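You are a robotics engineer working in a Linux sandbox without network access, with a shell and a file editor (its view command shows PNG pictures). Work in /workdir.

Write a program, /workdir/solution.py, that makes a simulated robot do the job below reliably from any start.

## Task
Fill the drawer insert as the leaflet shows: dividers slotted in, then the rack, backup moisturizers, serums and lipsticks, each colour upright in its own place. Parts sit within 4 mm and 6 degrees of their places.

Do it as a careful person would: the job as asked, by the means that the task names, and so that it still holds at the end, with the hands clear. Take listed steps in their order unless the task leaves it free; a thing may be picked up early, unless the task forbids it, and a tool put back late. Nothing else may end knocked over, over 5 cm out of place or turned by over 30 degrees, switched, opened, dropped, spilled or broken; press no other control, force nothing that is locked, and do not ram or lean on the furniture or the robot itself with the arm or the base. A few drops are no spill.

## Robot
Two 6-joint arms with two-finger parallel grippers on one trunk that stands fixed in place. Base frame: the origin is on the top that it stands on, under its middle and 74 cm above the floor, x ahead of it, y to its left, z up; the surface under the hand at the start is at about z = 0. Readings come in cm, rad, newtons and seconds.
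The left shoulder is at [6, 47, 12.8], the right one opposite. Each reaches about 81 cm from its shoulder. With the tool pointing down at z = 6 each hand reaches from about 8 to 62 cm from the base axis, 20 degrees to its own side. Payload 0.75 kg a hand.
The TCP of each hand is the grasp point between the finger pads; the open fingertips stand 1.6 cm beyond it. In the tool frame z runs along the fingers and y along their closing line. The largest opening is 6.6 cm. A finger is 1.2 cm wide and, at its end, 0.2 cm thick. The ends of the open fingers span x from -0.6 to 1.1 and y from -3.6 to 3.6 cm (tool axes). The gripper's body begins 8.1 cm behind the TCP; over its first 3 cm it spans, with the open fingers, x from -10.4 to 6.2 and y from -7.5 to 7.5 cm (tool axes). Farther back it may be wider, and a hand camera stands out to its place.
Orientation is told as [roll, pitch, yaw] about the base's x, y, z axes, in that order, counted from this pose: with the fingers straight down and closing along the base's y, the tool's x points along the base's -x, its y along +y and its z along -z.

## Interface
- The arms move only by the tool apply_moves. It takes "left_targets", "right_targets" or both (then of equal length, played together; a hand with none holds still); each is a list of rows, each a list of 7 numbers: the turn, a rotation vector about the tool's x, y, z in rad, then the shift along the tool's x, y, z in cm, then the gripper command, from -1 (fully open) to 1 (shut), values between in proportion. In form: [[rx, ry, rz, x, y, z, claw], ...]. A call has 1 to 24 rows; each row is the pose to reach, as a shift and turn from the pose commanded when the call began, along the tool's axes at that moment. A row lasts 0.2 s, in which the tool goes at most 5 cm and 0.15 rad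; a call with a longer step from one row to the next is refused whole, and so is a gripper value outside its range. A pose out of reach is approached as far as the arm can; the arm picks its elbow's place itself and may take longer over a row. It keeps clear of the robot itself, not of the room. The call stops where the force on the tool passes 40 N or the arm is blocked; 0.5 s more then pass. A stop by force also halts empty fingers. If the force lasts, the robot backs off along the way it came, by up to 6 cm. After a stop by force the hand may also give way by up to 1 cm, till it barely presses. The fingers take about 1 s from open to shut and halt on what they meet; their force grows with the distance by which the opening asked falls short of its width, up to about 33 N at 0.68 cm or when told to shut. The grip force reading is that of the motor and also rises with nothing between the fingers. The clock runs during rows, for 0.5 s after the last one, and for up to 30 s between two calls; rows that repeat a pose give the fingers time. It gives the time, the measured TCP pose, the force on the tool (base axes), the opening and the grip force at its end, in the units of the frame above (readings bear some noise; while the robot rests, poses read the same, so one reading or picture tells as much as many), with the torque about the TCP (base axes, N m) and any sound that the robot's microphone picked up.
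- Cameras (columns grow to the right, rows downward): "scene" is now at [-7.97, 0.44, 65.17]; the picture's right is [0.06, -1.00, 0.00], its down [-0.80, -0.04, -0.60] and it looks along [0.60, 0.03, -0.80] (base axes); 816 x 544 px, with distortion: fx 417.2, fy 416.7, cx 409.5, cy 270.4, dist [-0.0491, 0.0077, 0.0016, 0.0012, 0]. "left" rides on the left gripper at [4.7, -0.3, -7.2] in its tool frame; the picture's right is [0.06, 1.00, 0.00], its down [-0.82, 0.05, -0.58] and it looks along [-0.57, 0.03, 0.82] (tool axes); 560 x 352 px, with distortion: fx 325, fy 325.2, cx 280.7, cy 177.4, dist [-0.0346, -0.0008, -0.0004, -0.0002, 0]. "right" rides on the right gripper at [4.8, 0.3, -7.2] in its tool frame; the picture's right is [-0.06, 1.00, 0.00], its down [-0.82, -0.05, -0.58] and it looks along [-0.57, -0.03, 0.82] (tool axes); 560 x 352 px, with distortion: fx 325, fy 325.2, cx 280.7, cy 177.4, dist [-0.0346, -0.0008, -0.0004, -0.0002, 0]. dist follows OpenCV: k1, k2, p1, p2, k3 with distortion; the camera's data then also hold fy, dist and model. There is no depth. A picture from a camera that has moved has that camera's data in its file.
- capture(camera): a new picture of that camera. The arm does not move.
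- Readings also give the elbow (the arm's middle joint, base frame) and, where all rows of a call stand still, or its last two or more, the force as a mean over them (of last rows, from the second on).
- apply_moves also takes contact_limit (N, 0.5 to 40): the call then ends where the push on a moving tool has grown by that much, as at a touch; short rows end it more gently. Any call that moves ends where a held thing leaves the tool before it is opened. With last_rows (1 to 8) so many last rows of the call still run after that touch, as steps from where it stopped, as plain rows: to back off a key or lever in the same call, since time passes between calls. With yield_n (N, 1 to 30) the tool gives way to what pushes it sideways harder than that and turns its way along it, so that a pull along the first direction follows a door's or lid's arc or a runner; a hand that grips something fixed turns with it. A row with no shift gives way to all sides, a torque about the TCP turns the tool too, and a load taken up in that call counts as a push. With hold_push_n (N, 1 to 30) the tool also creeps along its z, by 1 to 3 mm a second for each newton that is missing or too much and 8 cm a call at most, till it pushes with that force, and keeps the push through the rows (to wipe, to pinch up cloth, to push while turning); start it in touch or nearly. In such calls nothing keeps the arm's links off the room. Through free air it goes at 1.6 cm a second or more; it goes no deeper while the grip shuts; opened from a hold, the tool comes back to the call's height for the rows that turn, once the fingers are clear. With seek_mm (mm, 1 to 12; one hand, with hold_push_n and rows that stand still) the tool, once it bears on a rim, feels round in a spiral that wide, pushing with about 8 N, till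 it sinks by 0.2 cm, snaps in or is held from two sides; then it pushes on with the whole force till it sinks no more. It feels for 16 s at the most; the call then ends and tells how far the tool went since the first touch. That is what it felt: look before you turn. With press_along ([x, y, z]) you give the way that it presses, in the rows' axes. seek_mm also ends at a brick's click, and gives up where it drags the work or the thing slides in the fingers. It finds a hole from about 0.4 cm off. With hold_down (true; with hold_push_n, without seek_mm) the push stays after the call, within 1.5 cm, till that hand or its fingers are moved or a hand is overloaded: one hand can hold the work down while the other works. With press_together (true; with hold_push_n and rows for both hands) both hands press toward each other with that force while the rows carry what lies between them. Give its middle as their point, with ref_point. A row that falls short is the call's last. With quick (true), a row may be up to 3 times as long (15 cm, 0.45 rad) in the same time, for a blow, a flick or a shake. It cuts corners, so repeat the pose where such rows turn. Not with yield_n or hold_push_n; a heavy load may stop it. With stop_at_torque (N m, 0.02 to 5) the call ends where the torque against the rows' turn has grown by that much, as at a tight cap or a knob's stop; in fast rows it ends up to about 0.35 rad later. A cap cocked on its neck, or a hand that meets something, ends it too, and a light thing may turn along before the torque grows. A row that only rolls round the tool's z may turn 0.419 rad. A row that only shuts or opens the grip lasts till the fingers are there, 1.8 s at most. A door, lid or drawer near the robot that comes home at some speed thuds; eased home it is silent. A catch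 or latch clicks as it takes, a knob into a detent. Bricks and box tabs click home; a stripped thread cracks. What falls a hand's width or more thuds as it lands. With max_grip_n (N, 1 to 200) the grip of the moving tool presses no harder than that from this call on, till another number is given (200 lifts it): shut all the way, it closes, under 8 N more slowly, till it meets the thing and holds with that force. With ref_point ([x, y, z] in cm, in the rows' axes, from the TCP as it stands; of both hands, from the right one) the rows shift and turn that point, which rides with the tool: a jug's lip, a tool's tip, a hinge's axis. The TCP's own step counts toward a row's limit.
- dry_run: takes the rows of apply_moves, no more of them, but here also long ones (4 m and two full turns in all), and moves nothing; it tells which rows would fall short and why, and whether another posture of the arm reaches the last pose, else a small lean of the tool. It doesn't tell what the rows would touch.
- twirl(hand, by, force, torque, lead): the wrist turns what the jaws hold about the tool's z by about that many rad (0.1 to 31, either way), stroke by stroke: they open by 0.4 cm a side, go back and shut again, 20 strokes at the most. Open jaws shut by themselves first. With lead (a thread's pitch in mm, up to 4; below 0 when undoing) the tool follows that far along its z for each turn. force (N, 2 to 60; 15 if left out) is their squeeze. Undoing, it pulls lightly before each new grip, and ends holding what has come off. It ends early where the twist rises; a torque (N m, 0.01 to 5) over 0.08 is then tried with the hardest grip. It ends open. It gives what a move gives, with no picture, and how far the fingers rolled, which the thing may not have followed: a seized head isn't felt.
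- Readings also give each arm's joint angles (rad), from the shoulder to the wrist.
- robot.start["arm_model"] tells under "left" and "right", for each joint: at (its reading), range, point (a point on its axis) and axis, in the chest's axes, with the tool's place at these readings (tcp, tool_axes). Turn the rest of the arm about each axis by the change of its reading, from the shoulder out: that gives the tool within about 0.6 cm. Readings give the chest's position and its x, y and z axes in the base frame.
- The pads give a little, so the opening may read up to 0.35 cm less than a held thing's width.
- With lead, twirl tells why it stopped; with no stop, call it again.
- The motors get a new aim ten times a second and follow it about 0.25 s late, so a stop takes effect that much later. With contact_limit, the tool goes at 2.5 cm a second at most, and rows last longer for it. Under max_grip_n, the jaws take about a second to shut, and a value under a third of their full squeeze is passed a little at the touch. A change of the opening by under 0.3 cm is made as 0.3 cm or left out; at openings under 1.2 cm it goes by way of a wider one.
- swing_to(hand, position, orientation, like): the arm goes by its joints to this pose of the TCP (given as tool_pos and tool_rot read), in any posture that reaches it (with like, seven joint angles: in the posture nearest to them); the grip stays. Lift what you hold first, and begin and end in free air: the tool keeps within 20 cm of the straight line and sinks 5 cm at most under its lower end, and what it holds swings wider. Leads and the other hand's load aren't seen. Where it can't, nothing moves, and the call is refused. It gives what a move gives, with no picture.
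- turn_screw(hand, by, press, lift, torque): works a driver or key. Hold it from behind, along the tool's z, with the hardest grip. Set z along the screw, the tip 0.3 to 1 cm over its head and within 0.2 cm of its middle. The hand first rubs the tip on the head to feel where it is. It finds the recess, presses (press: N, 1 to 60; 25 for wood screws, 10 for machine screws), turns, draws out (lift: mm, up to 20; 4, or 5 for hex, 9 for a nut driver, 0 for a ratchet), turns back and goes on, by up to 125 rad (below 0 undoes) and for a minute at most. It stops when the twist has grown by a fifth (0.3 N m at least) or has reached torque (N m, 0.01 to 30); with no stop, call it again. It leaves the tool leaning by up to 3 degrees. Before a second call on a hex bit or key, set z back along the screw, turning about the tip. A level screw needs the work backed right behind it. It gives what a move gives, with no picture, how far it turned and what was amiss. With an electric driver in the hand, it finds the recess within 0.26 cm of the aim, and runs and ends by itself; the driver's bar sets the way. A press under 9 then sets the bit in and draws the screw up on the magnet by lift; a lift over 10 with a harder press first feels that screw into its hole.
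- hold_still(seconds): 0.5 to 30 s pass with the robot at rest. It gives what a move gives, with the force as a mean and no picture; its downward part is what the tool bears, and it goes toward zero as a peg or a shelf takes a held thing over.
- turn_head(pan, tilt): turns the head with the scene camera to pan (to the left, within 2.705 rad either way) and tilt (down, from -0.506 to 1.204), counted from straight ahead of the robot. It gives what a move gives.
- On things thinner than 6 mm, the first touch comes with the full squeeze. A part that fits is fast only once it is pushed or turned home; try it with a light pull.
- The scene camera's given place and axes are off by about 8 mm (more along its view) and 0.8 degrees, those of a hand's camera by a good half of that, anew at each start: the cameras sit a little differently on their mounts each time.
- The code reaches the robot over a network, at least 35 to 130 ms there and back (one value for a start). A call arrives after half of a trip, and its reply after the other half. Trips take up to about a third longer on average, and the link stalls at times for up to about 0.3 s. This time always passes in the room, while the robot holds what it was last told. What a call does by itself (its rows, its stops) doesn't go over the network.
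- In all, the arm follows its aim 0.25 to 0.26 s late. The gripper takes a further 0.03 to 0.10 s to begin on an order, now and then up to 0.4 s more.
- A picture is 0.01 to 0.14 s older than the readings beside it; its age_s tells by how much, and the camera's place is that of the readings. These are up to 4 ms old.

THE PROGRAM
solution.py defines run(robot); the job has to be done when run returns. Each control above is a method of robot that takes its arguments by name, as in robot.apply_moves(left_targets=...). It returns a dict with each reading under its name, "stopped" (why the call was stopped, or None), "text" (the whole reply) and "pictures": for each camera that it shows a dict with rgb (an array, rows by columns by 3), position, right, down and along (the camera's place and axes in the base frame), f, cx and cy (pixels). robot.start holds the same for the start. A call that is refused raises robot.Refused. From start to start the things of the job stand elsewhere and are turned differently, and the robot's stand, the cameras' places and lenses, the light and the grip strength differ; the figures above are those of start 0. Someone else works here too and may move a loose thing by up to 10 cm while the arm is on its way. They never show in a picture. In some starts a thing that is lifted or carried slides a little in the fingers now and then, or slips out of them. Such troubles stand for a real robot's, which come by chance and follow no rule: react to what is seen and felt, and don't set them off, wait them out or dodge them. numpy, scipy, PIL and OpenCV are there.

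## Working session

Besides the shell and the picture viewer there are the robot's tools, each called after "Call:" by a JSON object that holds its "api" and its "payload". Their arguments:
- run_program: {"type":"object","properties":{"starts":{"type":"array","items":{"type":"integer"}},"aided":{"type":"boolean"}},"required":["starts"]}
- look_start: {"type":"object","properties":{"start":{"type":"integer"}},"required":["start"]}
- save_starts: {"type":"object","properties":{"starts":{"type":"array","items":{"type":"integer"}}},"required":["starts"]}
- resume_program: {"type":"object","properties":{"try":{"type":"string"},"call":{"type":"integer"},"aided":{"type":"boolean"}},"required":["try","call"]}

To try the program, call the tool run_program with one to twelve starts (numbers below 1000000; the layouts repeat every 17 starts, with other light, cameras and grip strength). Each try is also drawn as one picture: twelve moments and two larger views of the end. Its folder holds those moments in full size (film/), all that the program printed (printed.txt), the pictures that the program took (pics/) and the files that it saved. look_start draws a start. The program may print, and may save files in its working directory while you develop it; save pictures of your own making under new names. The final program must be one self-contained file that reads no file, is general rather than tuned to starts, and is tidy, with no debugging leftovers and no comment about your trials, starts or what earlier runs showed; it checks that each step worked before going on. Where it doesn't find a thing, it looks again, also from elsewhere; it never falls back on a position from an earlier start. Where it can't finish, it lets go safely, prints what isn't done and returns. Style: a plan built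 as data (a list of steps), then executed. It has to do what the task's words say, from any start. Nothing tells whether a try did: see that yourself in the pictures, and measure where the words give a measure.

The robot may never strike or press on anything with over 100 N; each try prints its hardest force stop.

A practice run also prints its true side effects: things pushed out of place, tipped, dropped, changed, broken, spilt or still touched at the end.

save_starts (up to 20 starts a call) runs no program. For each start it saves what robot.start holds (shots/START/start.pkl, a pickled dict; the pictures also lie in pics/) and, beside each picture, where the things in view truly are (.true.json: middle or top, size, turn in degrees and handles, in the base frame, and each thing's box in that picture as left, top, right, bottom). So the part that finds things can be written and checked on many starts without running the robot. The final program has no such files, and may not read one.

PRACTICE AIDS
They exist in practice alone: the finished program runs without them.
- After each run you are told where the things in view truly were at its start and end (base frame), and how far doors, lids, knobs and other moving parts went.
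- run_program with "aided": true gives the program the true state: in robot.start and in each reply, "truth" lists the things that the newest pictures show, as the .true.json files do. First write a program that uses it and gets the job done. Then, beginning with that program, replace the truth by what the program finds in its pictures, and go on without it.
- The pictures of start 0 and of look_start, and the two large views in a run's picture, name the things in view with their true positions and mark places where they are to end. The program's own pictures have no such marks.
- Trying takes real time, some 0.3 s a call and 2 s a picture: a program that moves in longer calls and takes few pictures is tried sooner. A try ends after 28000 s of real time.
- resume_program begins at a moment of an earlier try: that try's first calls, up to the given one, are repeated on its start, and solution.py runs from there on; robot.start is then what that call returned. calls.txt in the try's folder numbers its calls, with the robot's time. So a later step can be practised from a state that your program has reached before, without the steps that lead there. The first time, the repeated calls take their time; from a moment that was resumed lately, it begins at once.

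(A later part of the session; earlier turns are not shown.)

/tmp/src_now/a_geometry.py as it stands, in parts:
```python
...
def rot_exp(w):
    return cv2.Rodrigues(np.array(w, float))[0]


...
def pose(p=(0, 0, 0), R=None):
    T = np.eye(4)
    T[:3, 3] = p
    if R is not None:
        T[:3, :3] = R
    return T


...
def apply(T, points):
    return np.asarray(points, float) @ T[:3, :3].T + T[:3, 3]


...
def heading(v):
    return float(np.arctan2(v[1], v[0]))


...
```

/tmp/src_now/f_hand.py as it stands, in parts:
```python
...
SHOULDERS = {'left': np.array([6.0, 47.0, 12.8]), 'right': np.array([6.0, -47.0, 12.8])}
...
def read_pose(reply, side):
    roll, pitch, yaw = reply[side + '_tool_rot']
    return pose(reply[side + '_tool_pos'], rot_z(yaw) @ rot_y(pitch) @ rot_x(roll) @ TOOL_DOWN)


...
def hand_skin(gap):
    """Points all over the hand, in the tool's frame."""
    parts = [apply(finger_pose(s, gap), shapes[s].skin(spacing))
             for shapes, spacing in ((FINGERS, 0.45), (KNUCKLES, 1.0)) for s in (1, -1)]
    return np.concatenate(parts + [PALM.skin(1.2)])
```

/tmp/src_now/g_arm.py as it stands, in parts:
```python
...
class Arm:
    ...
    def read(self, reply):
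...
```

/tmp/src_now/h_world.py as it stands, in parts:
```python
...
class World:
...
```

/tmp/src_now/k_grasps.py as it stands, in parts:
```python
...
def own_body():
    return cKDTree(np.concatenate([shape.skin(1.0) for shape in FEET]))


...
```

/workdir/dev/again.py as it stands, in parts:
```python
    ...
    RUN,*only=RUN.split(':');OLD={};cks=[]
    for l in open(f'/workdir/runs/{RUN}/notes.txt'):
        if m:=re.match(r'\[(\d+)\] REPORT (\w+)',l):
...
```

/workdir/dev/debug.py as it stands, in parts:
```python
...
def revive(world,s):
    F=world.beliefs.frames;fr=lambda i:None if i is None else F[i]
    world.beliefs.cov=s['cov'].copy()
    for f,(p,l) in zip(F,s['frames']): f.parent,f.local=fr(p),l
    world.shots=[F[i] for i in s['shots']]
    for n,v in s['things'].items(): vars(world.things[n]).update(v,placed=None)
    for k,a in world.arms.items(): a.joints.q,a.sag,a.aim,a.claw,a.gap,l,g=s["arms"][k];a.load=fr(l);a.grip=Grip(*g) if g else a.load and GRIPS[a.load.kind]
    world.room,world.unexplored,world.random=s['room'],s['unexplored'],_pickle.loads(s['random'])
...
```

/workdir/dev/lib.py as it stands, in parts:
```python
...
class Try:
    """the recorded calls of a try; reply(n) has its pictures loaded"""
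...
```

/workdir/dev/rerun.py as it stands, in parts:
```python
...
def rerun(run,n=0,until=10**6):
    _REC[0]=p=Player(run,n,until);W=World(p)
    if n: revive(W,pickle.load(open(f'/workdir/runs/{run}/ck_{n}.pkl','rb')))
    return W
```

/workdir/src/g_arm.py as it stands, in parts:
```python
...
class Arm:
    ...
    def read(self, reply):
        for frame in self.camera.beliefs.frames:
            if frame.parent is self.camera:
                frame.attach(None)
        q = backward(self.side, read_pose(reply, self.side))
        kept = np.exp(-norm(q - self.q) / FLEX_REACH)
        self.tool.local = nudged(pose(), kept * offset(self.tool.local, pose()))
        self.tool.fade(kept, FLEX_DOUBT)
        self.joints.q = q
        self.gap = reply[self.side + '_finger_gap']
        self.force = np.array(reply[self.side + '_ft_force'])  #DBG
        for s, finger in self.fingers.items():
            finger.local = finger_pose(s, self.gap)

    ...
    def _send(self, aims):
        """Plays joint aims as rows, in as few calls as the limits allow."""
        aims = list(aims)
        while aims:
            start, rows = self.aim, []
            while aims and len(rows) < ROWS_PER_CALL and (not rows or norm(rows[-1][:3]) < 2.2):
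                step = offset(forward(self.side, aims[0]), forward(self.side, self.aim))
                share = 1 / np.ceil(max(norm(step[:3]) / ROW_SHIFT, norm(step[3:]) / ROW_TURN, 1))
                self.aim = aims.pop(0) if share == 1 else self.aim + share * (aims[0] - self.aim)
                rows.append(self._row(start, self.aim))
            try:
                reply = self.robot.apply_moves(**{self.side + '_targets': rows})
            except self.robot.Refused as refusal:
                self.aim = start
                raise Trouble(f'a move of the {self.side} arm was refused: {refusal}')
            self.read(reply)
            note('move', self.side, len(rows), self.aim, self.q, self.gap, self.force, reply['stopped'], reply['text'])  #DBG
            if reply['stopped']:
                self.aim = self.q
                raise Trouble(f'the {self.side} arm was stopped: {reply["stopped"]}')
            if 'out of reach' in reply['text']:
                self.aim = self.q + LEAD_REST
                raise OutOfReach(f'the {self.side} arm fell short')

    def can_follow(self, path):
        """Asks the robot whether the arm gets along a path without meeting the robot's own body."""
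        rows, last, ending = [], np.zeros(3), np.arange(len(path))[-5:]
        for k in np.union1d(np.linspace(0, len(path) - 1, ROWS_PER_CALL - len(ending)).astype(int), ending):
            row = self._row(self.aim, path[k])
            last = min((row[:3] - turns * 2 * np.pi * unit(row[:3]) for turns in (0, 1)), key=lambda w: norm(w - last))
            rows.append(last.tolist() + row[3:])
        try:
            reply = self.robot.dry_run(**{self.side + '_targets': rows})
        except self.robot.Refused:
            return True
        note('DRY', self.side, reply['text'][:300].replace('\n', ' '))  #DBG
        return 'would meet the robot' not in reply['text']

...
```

```bash
cd /workdir; head -1 dev/t3[1-9].py dev/t4*.py | cut -c1-170; cat dev/replay.py; cat dev/lib.py | head -50; ls dev/cache shots
```

```text
==> dev/t31.py <==
exec(open('/workdir/dev/replay.py').read())

==> dev/t32.py <==
"""t32.py RUN 'thing' [x y yaw]: edges of a thing in the survey's views, after its search"""

==> dev/t33.py <==
"""edge bias towards the dark side against the bright side's level; apparent hole radius"""

==> dev/t34.py <==
"""t34.py RUN 'thing' : gain maps in the survey's views just before its search"""

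==> dev/t35.py <==
"""t35.py RUN : overlays of the calibration views"""

==> dev/t36.py <==
"""t36.py RUN 'thing' x y z : rough/exact scores per view around a true upright pose"""

==> dev/t37.py <==
exec(open('/workdir/dev/lib.py').read())

==> dev/t38.py <==
exec(open('/workdir/dev/lib.py').read())

==> dev/t39.py <==
"""survey's finds against the layout's truth"""

==> dev/t4.py <==
import pickle,numpy as np,sys

==> dev/t40.py <==
exec(open('/workdir/dev/rerun.py').read())

==> dev/t41.py <==
exec(open('/workdir/dev/rerun.py').read())

==> dev/t42.py <==
exec(open('/workdir/dev/t30.py').read())

==> dev/t43.py <==
exec(open('/workdir/dev/rerun.py').read())

==> dev/t44.py <==
exec(open('/workdir/dev/rerun.py').read())

==> dev/t45.py <==
exec(open('/workdir/dev/rerun.py').read())

==> dev/t46.py <==
"""fallen things: is there a grasp and a meeting?"""

==> dev/t47.py <==
"""replays surveys with the present code"""

==> dev/t48.py <==
exec(open('/workdir/dev/rerun.py').read())

==> dev/t49.py <==
exec(open('/workdir/dev/rerun.py').read())
exec(open('/workdir/dev/t18.py').read())
class Replay:
    """feeds the pictures of a try, in order, to a world that doesn't move"""
    def __init__(s,run):
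        s.t=Try(run);s.n=0;s.start=s.t.reply(0);s.world=None
    def capture(s,camera):
        while True:
            s.n+=1;name,kw,r=s.t.calls[s.n]
            if name=='apply_moves' and 'refused' not in r:
                for side in SHOULDERS:
                    if side+'_targets' in kw: s.world.arms[side].read(r)
            if name=='capture' and kw['camera']==camera: return s.t.reply(s.n)
    def __getattr__(s,name): return lambda **kw:None
def offline(run):
    global travel,rest,look_from
    look_from=lambda W,arm,*a:W.look(arm.side) if next(kw['camera'] for name,kw,_ in r.t.calls[r.n+1:] if name=='capture')==arm.side else []
    travel=lambda *a,**k:None;rest=lambda *a,**k:None;Arm._send=lambda *a,**k:None
    r=Replay(run);W=World(r);r.world=W;return W
import glob,os,pickle,sys,time,json
sys.path.insert(0,'/workdir/dev')
for _f in sorted(glob.glob('/workdir/src/*.py')): exec(compile(open(_f).read(),_f,'exec'))
np.set_printoptions(precision=3,suppress=True,linewidth=170)
def draw(view,edges,scale=2,flip=None,crop=None,gamma=1):
    im=np.ascontiguousarray((255*(np.clip(view.rgb[...,::-1],0,255)/255)**gamma).astype(np.uint8))
    im=cv2.resize(im,None,fx=scale,fy=scale,interpolation=cv2.INTER_CUBIC)
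    for e in edges:
        if e.view is not view: continue
        px=view.project(apply(e.thing.T,e.points))[0]; s=e.support() if hasattr(e,'weight') else np.ones(len(px))
        for p,k in zip(px,s):
            cv2.circle(im,tuple(int(v) for v in np.round(((p+.5)*scale-.5)*16)),10 if scale<3 else 18,(0,255,0) if k>.4 else (0,0,255),-1,cv2.LINE_AA,4)
    if crop is not None: im=im[int(crop[1]*scale):int(crop[3]*scale),int(crop[0]*scale):int(crop[2]*scale)]
    if view.size[0]<600 if flip is None else flip: im=im[::-1,::-1]
    return np.ascontiguousarray(im)
def render(view,scene,scale=1,alpha=.5,flip=None,gamma=1):
    """picture with the outlines of the rendered models"""
    W,H=(view.size*scale).astype(int);px=(np.stack(np.meshgrid(np.arange(W),np.arange(H)),-1).reshape(-1,2)+.5)/scale-.5
    r=[cast(scene,view.T[:3,3],view.rays(c)) for c in np.array_split(px,max(1,len(px)//30000))]
    d,m,n,o=[np.concatenate(x) for x in zip(*r)];lab=(o*64+m).reshape(H,W);n=n.reshape(H,W,3)
    ed=np.zeros((H,W),bool)
    ed[1:]|=(lab[1:]!=lab[:-1])|(np.sum(n[1:]*n[:-1],2)<.6);ed[:,1:]|=(lab[:,1:]!=lab[:,:-1])|(np.sum(n[:,1:]*n[:,:-1],2)<.6)
    im=draw(view,[],scale,False,None,gamma)[:H,:W];im[ed]=im[ed]*(1-alpha)+np.array([0,255,0])*alpha
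    if view.size[0]<600 if flip is None else flip: im=im[::-1,::-1]
    return np.ascontiguousarray(im)
def tile(ims,cols,out):
    ims=list(ims);H=max(i.shape[0] for i in ims);W=max(i.shape[1] for i in ims)
    ims=[np.pad(i,((0,H-i.shape[0]),(0,W-i.shape[1]),(0,0))) for i in ims]
    while len(ims)%cols: ims.append(ims[0]*0)
    cv2.imwrite(out,np.vstack([np.hstack(ims[i:i+cols]) for i in range(0,len(ims),cols)]))
def bundle(P,sig,build,items,iters=8,widths=(3,2.5,2,1.5,1.2,1,.8,.8),step=4):
    """Fits shape parameters. build(P)->{key:Shape}; items: (beliefs, [(view,thing)], scene()); things carry .key"""
    P0=dict(P);keys=[k for k in P if sig.get(k,.3)>0];n=len(keys)
    Ls=[]
    for B,_,_ in items:
        w,V=np.linalg.eigh(B.cov);Ls.append([V[:,w>1e-10]*np.sqrt(w[w>1e-10]),np.zeros((w>1e-10).sum())])
    for it in range(iters):
        w=widths[min(it,len(widths)-1)]
        S=build(P); D=[build({**P,k:P[k]+1e-5}) for k in keys]
        A=np.diag([1/sig.get(k,.3)**2 for k in keys]);b=A@np.array([P0[k]-P[k] for k in keys]);back=[];sup=[]
        for (B,pairs,scene),Lu in zip(items,Ls):
            L,u=Lu;H=np.eye(len(u));g=-u.copy();C=np.zeros((len(u),n))
            for f in B.frames:
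                if getattr(f,'key',None) in S: f.shape=S[f.key]
            for v,th in pairs:
                e=Edges(v,th,scene(v),step)
                if len(e)<5: continue
                e.search(int(3*w+2)); miss=e.misses();Jt,Jc=e.slopes(); J=(Jt@th.jacobian()+Jc@v.frame.jacobian())@L
                Jp=np.zeros((len(e),n))
                if getattr(th,'key',None) in S:
dev/cache:
008_start0.pkl
008_start10.pkl
008_start11.pkl
008_start14.pkl
008_start16.pkl
008_start8.pkl
009_start18.pkl
009_start19.pkl
009_start20.pkl
009_start21.pkl
009_start22.pkl
009_start23.pkl
009_start24.pkl
009_start26.pkl
009_start29.pkl
009_start30.pkl
009_start32.pkl
013_start5.pkl
move_022_start0_100_long divider 1.pkl
move_022_start0_143_short divider 1.pkl
move_022_start0_143_short divider 2.pkl
move_022_start0_143_short divider 3.pkl
move_022_start0_181_short divider 1.pkl
move_022_start0_181_short divider 2.pkl
move_022_start0_181_short divider 3.pkl
move_022_start0_262_short divider 2.pkl
move_022_start0_262_short divider 3.pkl
move_022_start0_302_short divider 2.pkl
move_022_start0_302_short divider 3.pkl
move_022_start0_346_short divider 2.pkl
move_022_start0_435_rack.pkl
move_022_start0_57_long divider 1.pkl
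move_022_start0_57_long divider 2.pkl
move_022_start10_148_short divider 1.pkl
move_022_start10_148_short divider 2.pkl
move_022_start10_148_short divider 3.pkl
move_022_start10_233_short divider 1.pkl
move_022_start10_233_short divider 2.pkl
move_022_start10_233_short divider 3.pkl
move_022_start10_276_short divider 1.pkl
move_022_start10_276_short divider 3.pkl
move_022_start10_316_short divider 1.pkl
move_022_start10_316_short divider 3.pkl
move_022_start10_359_short divider 1.pkl
move_022_start10_422_rack.pkl
move_022_start10_57_long divider 1.pkl
move_022_start10_57_long divider 2.pkl
move_022_start10_97_long divider 1.pkl
move_022_start1_209_long divider 2.pkl
move_022_start1_262_short divider 1.pkl
move_022_start1_262_short divider 2.pkl
move_022_start1_262_short divider 3.pkl
move_022_start1_300_short divider 1.pkl
move_022_start1_300_short divider 2.pkl
move_022_start1_300_short divider 3.pkl
move_022_start1_343_short divider 1.pkl
move_022_start1_343_short divider 3.pkl
move_022_start1_380_short divider 1.pkl
move_022_start1_380_short divider 3.pkl
move_022_start1_427_short divider 3.pkl
move_022_start1_466_rack.pkl
move_022_start1_65_long divider 1.pkl
move_022_start1_65_long divider 2.pkl
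move_022_start2_128_long divider 1.pkl
move_022_start2_171_short divider 1.pkl
move_022_start2_171_short divider 2.pkl
move_022_start2_171_short divider 3.pkl
move_022_start2_393_short divider 1.pkl
move_022_start2_393_short divider 2.pkl
move_022_start2_86_long divider 1.pkl
move_022_start2_86_long divider 2.pkl
move_022_start3_102_long divider 1.pkl
move_022_start3_166_short divider 1.pkl
move_022_start3_166_short divider 2.pkl
move_022_start3_166_short divider 3.pkl
move_022_start3_206_short divider 1.pkl
move_022_start3_206_short divider 2.pkl
move_022_start3_206_short divider 3.pkl
move_022_start3_251_short divider 1.pkl
move_022_start3_251_short divider 3.pkl
move_022_start3_292_short divider 1.pkl
move_022_start3_292_short divider 3.pkl
move_022_start3_340_short divider 3.pkl
move_022_start3_57_long divider 1.pkl
move_022_start3_57_long divider 2.pkl
move_022_start4_108_long divider 1.pkl
move_022_start4_154_short divider 1.pkl
move_022_start4_154_short divider 2.pkl
move_022_start4_154_short divider 3.pkl
move_022_start4_197_short divider 1.pkl
move_022_start4_197_short divider 2.pkl
move_022_start4_197_short divider 3.pkl
move_022_start4_255_short divider 1.pkl
move_022_start4_255_short divider 3.pkl
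move_022_start4_362_short divider 3.pkl
move_022_start4_69_long divider 1.pkl
move_022_start4_69_long divider 2.pkl
move_022_start5_108_long divider 1.pkl
move_022_start5_274_short divider 1.pkl
move_022_start5_274_short divider 2.pkl
move_022_start5_274_short divider 3.pkl
move_022_start5_315_short divider 1.pkl
move_022_start5_315_short divider 2.pkl
move_022_start5_315_short divider 3.pkl
move_022_start5_358_short divider 1.pkl
move_022_start5_358_short divider 3.pkl
move_022_start5_398_short divider 1.pkl
move_022_start5_398_short divider 3.pkl
move_022_start5_463_short divider 1.pkl
move_022_start5_512_rack.pkl
move_022_start5_63_long divider 1.pkl
move_022_start5_63_long divider 2.pkl
move_022_start8_142_short divider 1.pkl
move_022_start8_142_short divider 2.pkl
move_022_start8_142_short divider 3.pkl
move_022_start8_183_short divider 1.pkl
move_022_start8_183_short divider 2.pkl
move_022_start8_183_short divider 3.pkl
move_022_start8_229_short divider 2.pkl
move_022_start8_229_short divider 3.pkl
move_022_start8_270_short divider 2.pkl
move_022_start8_270_short divider 3.pkl
move_022_start8_316_short divider 3.pkl
move_022_start8_490_rack.pkl
move_022_start8_57_long divider 1.pkl
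move_022_start8_57_long divider 2.pkl
move_022_start8_96_long divider 1.pkl
probe.pkl

shots:
0
1
10
11
12
13
14
15
16
2
3
4
5
6
7
8
9
```

```bash
cd /workdir; cat > dev/t50.py <<'E'
"""collects the layouts as surveyed"""
exec(open('/workdir/dev/rerun.py').read())
import re
L={}
for d in sorted(glob.glob('/workdir/runs/02[2-9]_*')+glob.glob('/workdir/runs/019_*')):
    run=os.path.basename(d);k=int(run.split('start')[1])%17
    ns=[int(l[1:l.index(']')]) for l in open(d+'/notes.txt') if 'CHECKPOINT long divider' in l]
    if not ns or not os.path.exists(f'{d}/ck_{ns[0]}.pkl') or run=='027_start115' or ns[0]>140: continue
    s=pickle.load(open(f'{d}/ck_{ns[0]}.pkl','rb'))
    try:
        class R: start=pickle.load(open('/workdir/shots/0/start.pkl','rb'))
        W=World(R);revive(W,s)
    except Exception as e: print(run,e);continue
    if all(t.found for t in W.things.values()): L[k]=(run,ns[0],{n:t.T for n,t in W.things.items()})
pickle.dump(L,open('/workdir/dev/cache/layouts.pkl','wb'));print({k:v[:2] for k,v in sorted(L.items())})
for n,t in W.things.items():
    if 'divider' in n or 'holder' in n: continue
    out=[]
    for k,(_,_,Ts) in sorted(L.items()):
        T=Ts[n];m=apply(T,t.shape.middle);m[1]+=5.2-Ts['mat'][1,3] if n!='mat' else 0
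        out.append('%d:(%.0f,%.0f%s)'%(k,m[0],m[1],' L%.0f'%np.degrees(heading(T[:3,2])) if T[2,2]<.5 else ' y%.0f'%np.degrees(heading(T[:3,0])) if n in('rack','insert') else ''))
    print(n,*out)
E
export OMP_NUM_THREADS=1; python3 dev/t50.py
```

```text
{0: ('026_start102', 57), 1: ('025_start86', 57), 2: ('023_start70', 57), 3: ('026_start105', 57), 4: ('025_start72', 54), 5: ('023_start73', 57), 6: ('027_start108', 57), 7: ('026_start109', 57), 8: ('027_start110', 57), 9: ('025_start77', 57), 10: ('027_start129', 57), 11: ('026_start113', 57), 12: ('027_start114', 57), 13: ('019_start64', 57), 14: ('027_start116', 63), 15: ('026_start117', 54), 16: ('023_start84', 57)}
mat 0:(36,5) 1:(35,5) 2:(35,5) 3:(36,5) 4:(35,1) 5:(36,5) 6:(36,5) 7:(36,5) 8:(35,5) 9:(36,5) 10:(36,5) 11:(35,6) 12:(36,5) 13:(36,5) 14:(35,5) 15:(35,1) 16:(35,6)
insert 0:(40,5 y-0) 1:(39,5 y-0) 2:(39,5 y0) 3:(40,5 y-1) 4:(39,5 y1) 5:(40,5 y0) 6:(40,5 y-1) 7:(40,5 y0) 8:(39,5 y-0) 9:(40,5 y-1) 10:(40,5 y-0) 11:(36,5 y1) 12:(39,6 y-2) 13:(39,5 y-0) 14:(39,5 y-0) 15:(38,8 y-1) 16:(39,5 y0)
rack 0:(35,-38 y-150) 1:(36,-34 y180) 2:(36,-35 y-180) 3:(28,-36 y-7) 4:(37,-34 y-179) 5:(37,-34 y-180) 6:(36,-34 y179) 7:(35,-38 y176) 8:(31,-41 y-163) 9:(36,-38 y-166) 10:(37,-34 y180) 11:(37,-34 y-180) 12:(37,-35 y180) 13:(37,-34 y-0) 14:(39,-42 y92) 15:(21,-28 y4) 16:(33,-38 y-176)
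white jar 0:(36,30) 1:(38,28) 2:(22,49) 3:(24,48) 4:(37,28) 5:(29,48) 6:(38,28) 7:(38,28) 8:(44,30) 9:(38,28) 10:(38,28) 11:(38,28) 12:(36,43) 13:(24,49) 14:(38,27) 15:(38,27) 16:(36,34)
blue jar 0:(36,39) 1:(36,47) 2:(44,48) 3:(38,30) 4:(28,48) 5:(40,38) 6:(45,44) 7:(47,37) 8:(46,37) 9:(45,40) 10:(32,51) 11:(46,48) 12:(38,30) 13:(45,48) 14:(45,45) 15:(46,33) 16:(40,47)
pink jar 0:(42,48) 1:(37,37) 2:(40,38) 3:(42,47) 4:(41,49) 5:(20,44) 6:(33,40) 7:(27,46) 8:(37,37) 9:(46,49) 10:(38,37) 11:(37,37) 12:(25,47) 13:(46,40) 14:(24,49) 15:(37,37) 16:(46,30)
green jar 0:(24,45) 1:(47,27) 2:(46,27) 3:(41,38) 4:(46,27) 5:(47,27) 6:(45,32) 7:(45,46) 8:(41,47) 9:(47,27) 10:(47,27) 11:(26,48) 12:(46,47) 13:(45,30) 14:(47,27) 15:(29,48) 16:(45,37)
brown serum 0:(12,31 L178) 1:(24,35) 2:(29,41) 3:(14,26 L178) 4:(23,41) 5:(29,39) 6:(12,27 L176) 7:(14,36 L-178) 8:(27,37) 9:(22,27) 10:(13,29 L177) 11:(21,28) 12:(11,12) 13:(29,33) 14:(20,37) 15:(10,19) 16:(19,42)
black serum 0:(30,25) 1:(29,25) 2:(36,26) 3:(44,26) 4:(29,25) 5:(29,25) 6:(30,25) 7:(30,25) 8:(34,26) 9:(29,27) 10:(29,25) 11:(29,25) 12:(46,26) 13:(27,27) 14:(29,25) 15:(29,25) 16:(26,26)
yellow serum 0:(35,49) 1:(46,47) 2:(35,48) 3:(32,45) 4:(35,37) 5:(39,45) 6:(39,48) 7:(37,45) 8:(24,48) 9:(38,47) 10:(23,49) 11:(35,47) 12:(39,55 L90) 13:(38,41) 14:(32,39) 15:(44,45) 16:(20,55 L90)
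teal serum 0:(22,39) 1:(11,24) 2:(19,39) 3:(16,19) 4:(22,27) 5:(20,30) 6:(25,37) 7:(14,24 L-177) 8:(12,16) 9:(27,44) 10:(8,12) 11:(20,41) 12:(21,32) 13:(20,28) 14:(12,23 L-178) 15:(12,39 L174) 16:(13,29 L178)
red lipstick 0:(13,-1) 1:(15,10) 2:(24,-26) 3:(25,-22) 4:(16,-10) 5:(25,-27) 6:(20,-12) 7:(17,-2) 8:(14,6 L-178) 9:(16,-7) 10:(16,1) 11:(15,-8 L-178) 12:(9,4) 13:(15,-19 L180) 14:(9,8) 15:(15,-7 L-171) 16:(13,-0)
pink lipstick 0:(28,-18) 1:(29,-27) 2:(28,-17) 3:(36,-24) 4:(34,-42) 5:(30,-40) 6:(34,-28) 7:(38,-27) 8:(37,-23) 9:(37,-24) 10:(32,-41) 11:(38,-24) 12:(23,-28) 13:(30,-20) 14:(30,-38) 15:(40,-42) 16:(21,-29)
orange lipstick 0:(32,-11) 1:(31,-14) 2:(31,-17) 3:(26,-11) 4:(28,-14) 5:(29,-12) 6:(30,-15) 7:(27,-13) 8:(25,-14) 9:(26,-12) 10:(32,-12) 11:(29,-15) 12:(33,-12) 13:(31,-12) 14:(32,-12) 15:(39,-10) 16:(26,-15)
purple lipstick 0:(36,-23) 1:(25,-27) 2:(44,-42) 3:(20,-29) 4:(37,-28) 5:(37,-38) 6:(27,-27) 7:(30,-29) 8:(33,-28) 9:(32,-29) 10:(33,-28) 11:(29,-41) 12:(39,-41) 13:(34,-24) 14:(24,-28) 15:(26,-42) 16:(26,-31)
black lipstick 0:(31,-25) 1:(31,-42) 2:(34,-25) 3:(36,-30) 4:(27,-38) 5:(34,-23) 6:(34,-42 L-87) 7:(16,-29 L179) 8:(28,-19) 9:(26,-27) 10:(32,-20) 11:(31,-23) 12:(28,-28) 13:(23,-41) 14:(31,-28) 15:(38,-25) 16:(25,-27)
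```

```bash
cd /workdir; cat > dev/t51.py <<'E'
"""what the dry runs refuse, against my own model's clearance"""
exec(open('/workdir/dev/lib.py').read())
body=own_body();out=[]
for d in sorted(glob.glob('/workdir/runs/02[3-9]_*')):
    t=Try(os.path.basename(d));cmd={s:read_pose(t.calls[0][2],s) for s in SHOULDERS};gap={s:6.6 for s in SHOULDERS}
    for n,(name,kw,r) in enumerate(t.calls):
        if name not in('apply_moves','dry_run') or 'refused' in r: continue
        for s in SHOULDERS:
            rows=kw.get(s+'_targets')
            if rows is None: continue
            Ts=[cmd[s]@pose(x[3:6],rot_exp(x[:3])) for x in rows]
            if name=='apply_moves':
                cmd[s]=read_pose(r,s) if r['stopped'] or 'out of reach' in r['text'] else Ts[-1];gap[s]=r[s+'_finger_gap']
            else:
                sk=hand_skin(gap[s])[::2];c=[]
                for T in Ts:
                    P=apply(T,sk);dd,ii=body.query(P,distance_upper_bound=12.0);k=dd.argmin()
                    c.append((dd[k],sk[k],body.data[min(ii[k],len(body.data)-1)]))
                m=min(c,key=lambda x:x[0]);bad='would meet the robot' in r['text']
                if bad or m[0]<3: out.append((m[0],bad,os.path.basename(d),n,s,m[1].round(0),m[2].round(0),r['text'][:90].replace('\n',' ') if bad else ''))
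for o in sorted(out,key=lambda o:o[0]): print('%.1f'%o[0],*o[1:])
E
export OMP_NUM_THREADS=1; timeout 500 python3 dev/t51.py | awk 'NR%2==0 || /True/' | head -90
```

```text
0.0 True 023_start100 646 left [1. 3. 2.] [12. 38.  1.] left hand would fall short: row 7, 8 (row 7: the arm would meet the robot's body; short by
0.0 True 026_start109 769 left [-0. -3.  1.] [15. 40.  1.] left hand would fall short: row 12, 13, 14, 15, 16 (row 12: the arm would meet the robot's
0.1 True 027_start116 503 left [ 3. -8. -9.] [12. 49. 16.] left hand would fall short: row 12, 13, 14 (row 12: the arm would meet the robot's body; s
0.1 True 025_start77 1231 right [ 2.  5. -3.] [ 5. -2.  2.] right hand would fall short: row 9, 10, 11, 12 (row 9: the arm would meet the robot's body
0.1 True 027_start116 504 left [  3.  -8. -11.] [12. 50. 14.] left hand would fall short: row 12, 13, 14 (row 12: the arm would meet the robot's body; s
0.1 True 026_start117 575 left [1. 3. 2.] [12. 38.  0.] left hand would fall short: row 6, 7, 8, 9, 10 (row 6: the arm would meet the robot's body
0.1 True 025_start77 1778 right [ 2.  5. -3.] [ 5. -2.  2.] right hand would fall short: row 7, 8, 9, 10 (row 7: the arm would meet the robot's body; 
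0.1 False 025_start71 2118 right [ -3.  -8. -11.] [ 1. -3.  9.] 
0.1 True 026_start109 742 left [1. 3. 2.] [14. 41.  1.] left hand would fall short: row 6, 7, 8, 9, 10 (row 6: the arm would meet the robot's body
0.1 True 025_start77 1759 right [ 2.  5. -3.] [ 5. -2.  2.] right hand would fall short: row 7, 8, 9, 10 (row 7: the arm would meet the robot's body; 
0.1 True 027_start116 764 right [-12.   2. -10.] [5. 3. 2.] right hand would fall short: row 15 (row 15: the arm would meet the robot's body; short by
0.1 True 025_start77 1757 right [ 2.  6. -5.] [ 4. -4.  2.] right hand would fall short: row 10, 11, 12 (row 10: the arm would meet the robot's body; 
0.1 False 027_start116 878 right [-12.   2. -13.] [2. 3. 8.] 
0.1 True 023_start100 638 left [ 0. -3.  2.] [12. 38.  1.] left hand would fall short: row 10, 11, 12 (row 10: the arm would meet the robot's body; s
0.1 True 027_start116 670 right [-11.   2. -14.] [2. 3. 7.] right hand would fall short: row 14 (row 14: the arm would meet the robot's body; short by
0.1 False 025_start72 501 left [ -3.  -8. -10.] [ 1. -1. 10.] 
0.1 True 026_start117 584 left [1. 3. 2.] [12. 38.  1.] left hand would fall short: row 6, 7, 8, 9, 10 (row 6: the arm would meet the robot's body
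0.1 True 025_start77 1592 right [  2.  -8. -11.] [ 1. -1.  9.] right hand would fall short: row 12, 13, 14, 15 (row 12: the arm would meet the robot's bo
0.1 True 026_start109 758 left [0. 3. 2.] [14. 41.  1.] left hand would fall short: row 6, 7, 8, 9, 10 (row 6: the arm would meet the robot's body
0.1 True 025_start77 1227 right [ 2.  6. -3.] [ 5. -3.  2.] right hand would fall short: row 12, 13, 14 (row 12: the arm would meet the robot's body; 
0.1 False 027_start116 760 right [-12.   2. -13.] [2. 3. 8.] 
0.1 False 025_start71 614 right [ -3.  -8. -11.] [ 1. -3.  9.] 
0.1 False 027_start129 866 left [-11.  -3.  -9.] [-2. -5.  2.] 
0.1 True 023_start100 647 left [1. 3. 2.] [12. 38.  1.] left hand would fall short: row 6, 7, 8 (row 6: the arm would meet the robot's body; short
0.1 True 025_start77 1271 right [ 2.  5. -3.] [ 5. -2.  2.] right hand would fall short: row 9, 10, 11, 12 (row 9: the arm would meet the robot's body
0.1 True 026_start109 757 left [0. 3. 2.] [14. 41.  1.] left hand would fall short: row 6, 7, 8, 9, 10 (row 6: the arm would meet the robot's body
0.1 True 026_start117 528 right [ 1.  6. -4.] [ 6. -1.  2.] right hand would fall short: row 11, 12, 13 (row 11: the arm would meet the robot's body; 
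0.1 False 025_start77 1709 right [  2.  -8. -11.] [ 1. -3. 11.] 
0.1 True 027_start129 874 right [ -3.  -5. -11.] [ 1. -3.  9.] right hand would fall short: row 14 (row 14: the arm would meet the robot's body; short by
0.1 True 026_start117 583 left [1. 3. 2.] [12. 38.  1.] left hand would fall short: row 10 (row 10: the arm would meet the robot's body; short by 
0.1 True 025_start77 1267 right [ 2.  6. -3.] [ 5. -3.  2.] right hand would fall short: row 12, 13, 14 (row 12: the arm would meet the robot's body; 
0.2 True 025_start71 1055 right [-11.   2. -14.] [2. 2. 6.] right hand would fall short: row 14, 15 (row 14: the arm would meet the robot's body; shor
0.2 False 024_start84 661 left [  3.  -8. -10.] [1. 1. 9.] 
0.2 True 025_start77 1229 right [ 2.  6. -5.] [ 4. -4.  2.] right hand would fall short: row 10, 11, 12 (row 10: the arm would meet the robot's body; 
0.2 True 026_start117 533 right [ 2.  6. -5.] [ 5. -2.  2.] right hand would fall short: row 9, 10, 11 (row 9: the arm would meet the robot's body; sh
0.2 True 025_start77 1755 right [ 2.  6. -3.] [ 5. -3.  2.] right hand would fall short: row 12, 13 (row 12: the arm would meet the robot's body; shor
0.2 False 027_start110 719 left [  3.   3. -22.] [-0. -3. 15.] 
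0.2 True 025_start77 1780 right [ 1. -8. -9.] [ 2. -2.  8.] right hand would fall short: row 13, 14, 15 (row 13: the arm would meet the robot's body; 
0.2 False 027_start114 848 left [ 3. -8. -9.] [ 2. -2.  6.] 
0.2 True 026_start117 517 right [ -2.  -8. -11.] [ 1. -1.  9.] right hand would fall short: row 13, 14 (row 13: the arm would meet the robot's body; shor
0.2 False 025_start77 1576 right [  2.  -8. -11.] [ 1. -3. 11.] 
0.2 True 026_start109 733 left [ 1. -3.  2.] [14. 41.  1.] left hand would fall short: row 12, 13, 14, 15, 16 (row 12: the arm would meet the robot's
0.2 True 026_start102 608 left [  3.  -8. -11.] [12. 45. 15.] left hand would fall short: row 10 (row 10: the arm would meet the robot's body; short by 
0.2 False 025_start77 1545 right [ -2.  -8. -11.] [ 1. -3.  9.] 
0.2 True 026_start117 582 left [1. 4. 1.] [13. 38.  1.] left hand would fall short: row 6, 7, 8, 9, 10 (row 6: the arm would meet the robot's body
0.2 True 027_start129 873 right [ -3.  -8. -11.] [ 2. -0.  8.] right hand would fall short: row 13, 14 (row 13: the arm would meet the robot's body; shor
0.2 False 025_start71 1050 right [-12.   2. -14.] [1. 2. 9.] 
0.2 True 026_start117 536 right [ -2.  -8. -10.] [ 2. -3.  7.] right hand would fall short: row 13, 14, 15, 16 (row 13: the arm would meet the robot's bo
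0.2 True 025_start77 701 right [ -3.  -8. -10.] [ 2. -3.  8.] right hand would fall short: row 17, 18, 19, 20 (row 17: the arm would meet the robot's bo
0.2 False 025_start71 1046 left [  3.   3. -22.] [-0. -1. 16.] 
0.2 True 025_start72 692 left [ -2.  -8. -10.] [ 1.  3. 11.] left hand would fall short: row 10 (row 10: the arm would meet the robot's body; short by 
0.2 False 026_start117 828 right [-12.  -3. -13.] [-2. -3. 19.] 
0.2 True 026_start117 658 right [ -2.  -8. -11.] [ 1. -1.  9.] right hand would fall short: row 13, 14 (row 13: the arm would meet the robot's body; shor
0.2 False 026_start109 856 right [  3.   3. -23.] [ 0. -1. 13.] 
0.2 False 026_start102 790 right [-12.   2. -14.] [2. 2. 6.] 
0.2 False 024_start84 591 left [  3.  -8. -11.] [ 1.  2. 10.] 
0.2 True 024_start84 663 left [-11.  -3. -12.] [-0.  1. 16.] left hand would fall short: row 10, 11, 12, 13, 14, 15, 16, 17 (row 10: the arm would meet
0.2 True 026_start109 776 left [1. 3. 1.] [15. 40.  1.] left hand would fall short: row 6, 7, 8, 9, 10 (row 6: the arm would meet the robot's body
0.2 False 025_start77 746 right [  3.   3. -21.] [ 1.  1. 12.] 
0.2 True 025_start72 528 left [ -3.  -8. -10.] [ 1.  3. 11.] left hand would fall short: row 10 (row 10: the arm would meet the robot's body; short by 
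0.2 True 026_start117 532 right [ 2.  6. -5.] [ 5. -2.  2.] right hand would fall short: row 8, 9, 10, 11 (row 8: the arm would meet the robot's body;
0.2 True 025_start77 836 right [ -2.  -8. -10.] [ 2. -3.  7.] right hand would fall short: row 17, 18, 19, 20 (row 17: the arm would meet the robot's bo
0.2 False 025_start86 674 right [ 3. -8. -8.] [ 1. -3.  9.] 
0.2 False 023_start79 869 right [-12.  -1. -14.] [-4. -3. 20.] 
0.2 True 023_start75 781 left [-12.  -3.  -9.] [ 9. 41. 16.] left hand would fall short: row 12, 13, 14 (row 12: the arm would meet the robot's body; s
0.2 True 026_start113 786 right [-12.  -3.  -9.] [-1. -3. 13.] right hand would fall short: row 12, 13 (row 12: the arm would meet the robot's body; shor
0.2 True 025_start77 1269 right [ 1.  5. -3.] [ 5. -2.  2.] right hand would fall short: row 10, 11, 12 (row 10: the arm would meet the robot's body; 
0.2 True 025_start77 1604 right [-1. -8. -9.] [ 2. -2.  6.] right hand would fall short: row 12, 13, 14, 15 (row 12: the arm would meet the robot's bo
0.2 False 026_start109 692 right [-11.  -1. -14.] [-1. -3. 20.] 
0.2 True 027_start110 706 right [  3.  -5. -11.] [ 1.  2. 11.] right hand would fall short: row 4, 5, 6, 7, 8 (row 4: the arm would meet the robot's body
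0.2 True 025_start77 1761 right [-1. -8. -9.] [ 2. -3.  8.] right hand would fall short: row 13, 14, 15 (row 13: the arm would meet the robot's body; 
0.2 True 025_start72 547 left [ -2.  -8. -10.] [ 1.  3. 11.] left hand would fall short: row 10 (row 10: the arm would meet the robot's body; short by 
0.2 True 026_start109 790 left [1. 3. 1.] [15. 40.  1.] left hand would fall short: row 6, 7, 8, 9, 10 (row 6: the arm would meet the robot's body
0.2 True 026_start117 585 left [1. 3. 2.] [12. 38.  1.] left hand would fall short: row 6, 7, 8, 9, 10 (row 6: the arm would meet the robot's body
0.2 True 027_start110 705 right [  3.  -8. -11.] [ 1. -0. 10.] right hand would fall short: row 4, 5, 6, 7, 8 (row 4: the arm would meet the robot's body
0.2 True 026_start117 576 left [1. 4. 0.] [13. 38.  1.] left hand would fall short: row 6, 7, 8, 9, 10 (row 6: the arm would meet the robot's body
0.2 True 023_start79 877 right [  0.   2. -23.] [-5.  3. 32.] right hand would fall short: row 10, 11, 12, 13, 14 (row 10: the arm would meet the robot'
0.2 True 023_start79 867 right [-11.   2. -14.] [-2. -0. 21.] right hand would fall short: row 9, 10, 11, 12, 13, 14 (row 9: the arm would meet the robo
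0.2 True 025_start77 1233 right [-1. -8. -9.] [ 2. -3.  8.] right hand would fall short: row 17, 18, 19 (row 17: the arm would meet the robot's body; 
0.2 True 026_start109 749 left [ 1. -3.  2.] [14. 41.  1.] left hand would fall short: row 12, 13, 14, 15, 16 (row 12: the arm would meet the robot's
0.2 False 025_start86 625 left [  0.  -3. -21.] [-0.  2. 15.] 
0.2 True 025_start72 533 left [-2. -8. -9.] [ 1.  2. 10.] left hand would fall short: row 10 (row 10: the arm would meet the robot's body; short by 
0.2 False 026_start109 858 right [  3.   3. -22.] [ 0.  0. 13.] 
0.2 False 027_start116 761 right [-12.  -3. -14.] [ 2. -0.  8.] 
0.2 True 026_start117 547 left [ 0. -3.  2.] [12. 38.  1.] left hand would fall short: row 10, 11, 12, 13, 14 (row 10: the arm would meet the robot's
0.2 True 025_start77 695 right [  2.  -8. -11.] [ 1. -1.  9.] right hand would fall short: row 17, 18, 19, 20 (row 17: the arm would meet the robot's bo
0.2 True 026_start117 546 left [ 0. -3.  1.] [12. 38.  1.] left hand would fall short: row 10, 11, 12, 13, 14 (row 10: the arm would meet the robot's
0.2 False 025_start86 745 right [ 3. -8. -8.] [ 1. -3.  9.] 
0.2 False 024_start84 679 right [ -3.  -8. -11.] [ 2. -2.  8.] 
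0.2 True 025_start77 1273 right [ 1. -8. -9.] [ 2. -2.  8.] right hand would fall short: row 17, 18, 19 (row 17: the arm would meet the robot's body; Traceback (most recent call last):
  File "/workdir/dev/t51.py", line 21, in <module>
    for o in sorted(out,key=lambda o:o[0]): print('%.1f'%o[0],*o[1:])
                                            ~~~~~^^^^^^^^^^^^^^^^^^^^
BrokenPipeError: [Errno 32] Broken pipe
```

```bash
cd /workdir; ls; wc -l src/*.py; ls bak | tail -3; diff -r src bak/src_020 && echo same
```

```text
bak
dev
old
pics
runs
shots
solution.py
src
start0
v
   118 src/a_geometry.py
   233 src/b_models.py
    81 src/b_parts.py
    39 src/b_r_things.py
    98 src/c_beliefs.py
   262 src/d_vision.py
   236 src/e_finding.py
   113 src/f_hand.py
   178 src/g_arm.py
   286 src/h_world.py
   160 src/i_motion.py
   155 src/j_survey.py
    42 src/k_a_places.py
   245 src/k_grasps.py
    57 src/l_a_watching.py
   290 src/l_b_skills.py
   207 src/m_plan.py
  2800 total
src_018
src_019
src_020
same
```

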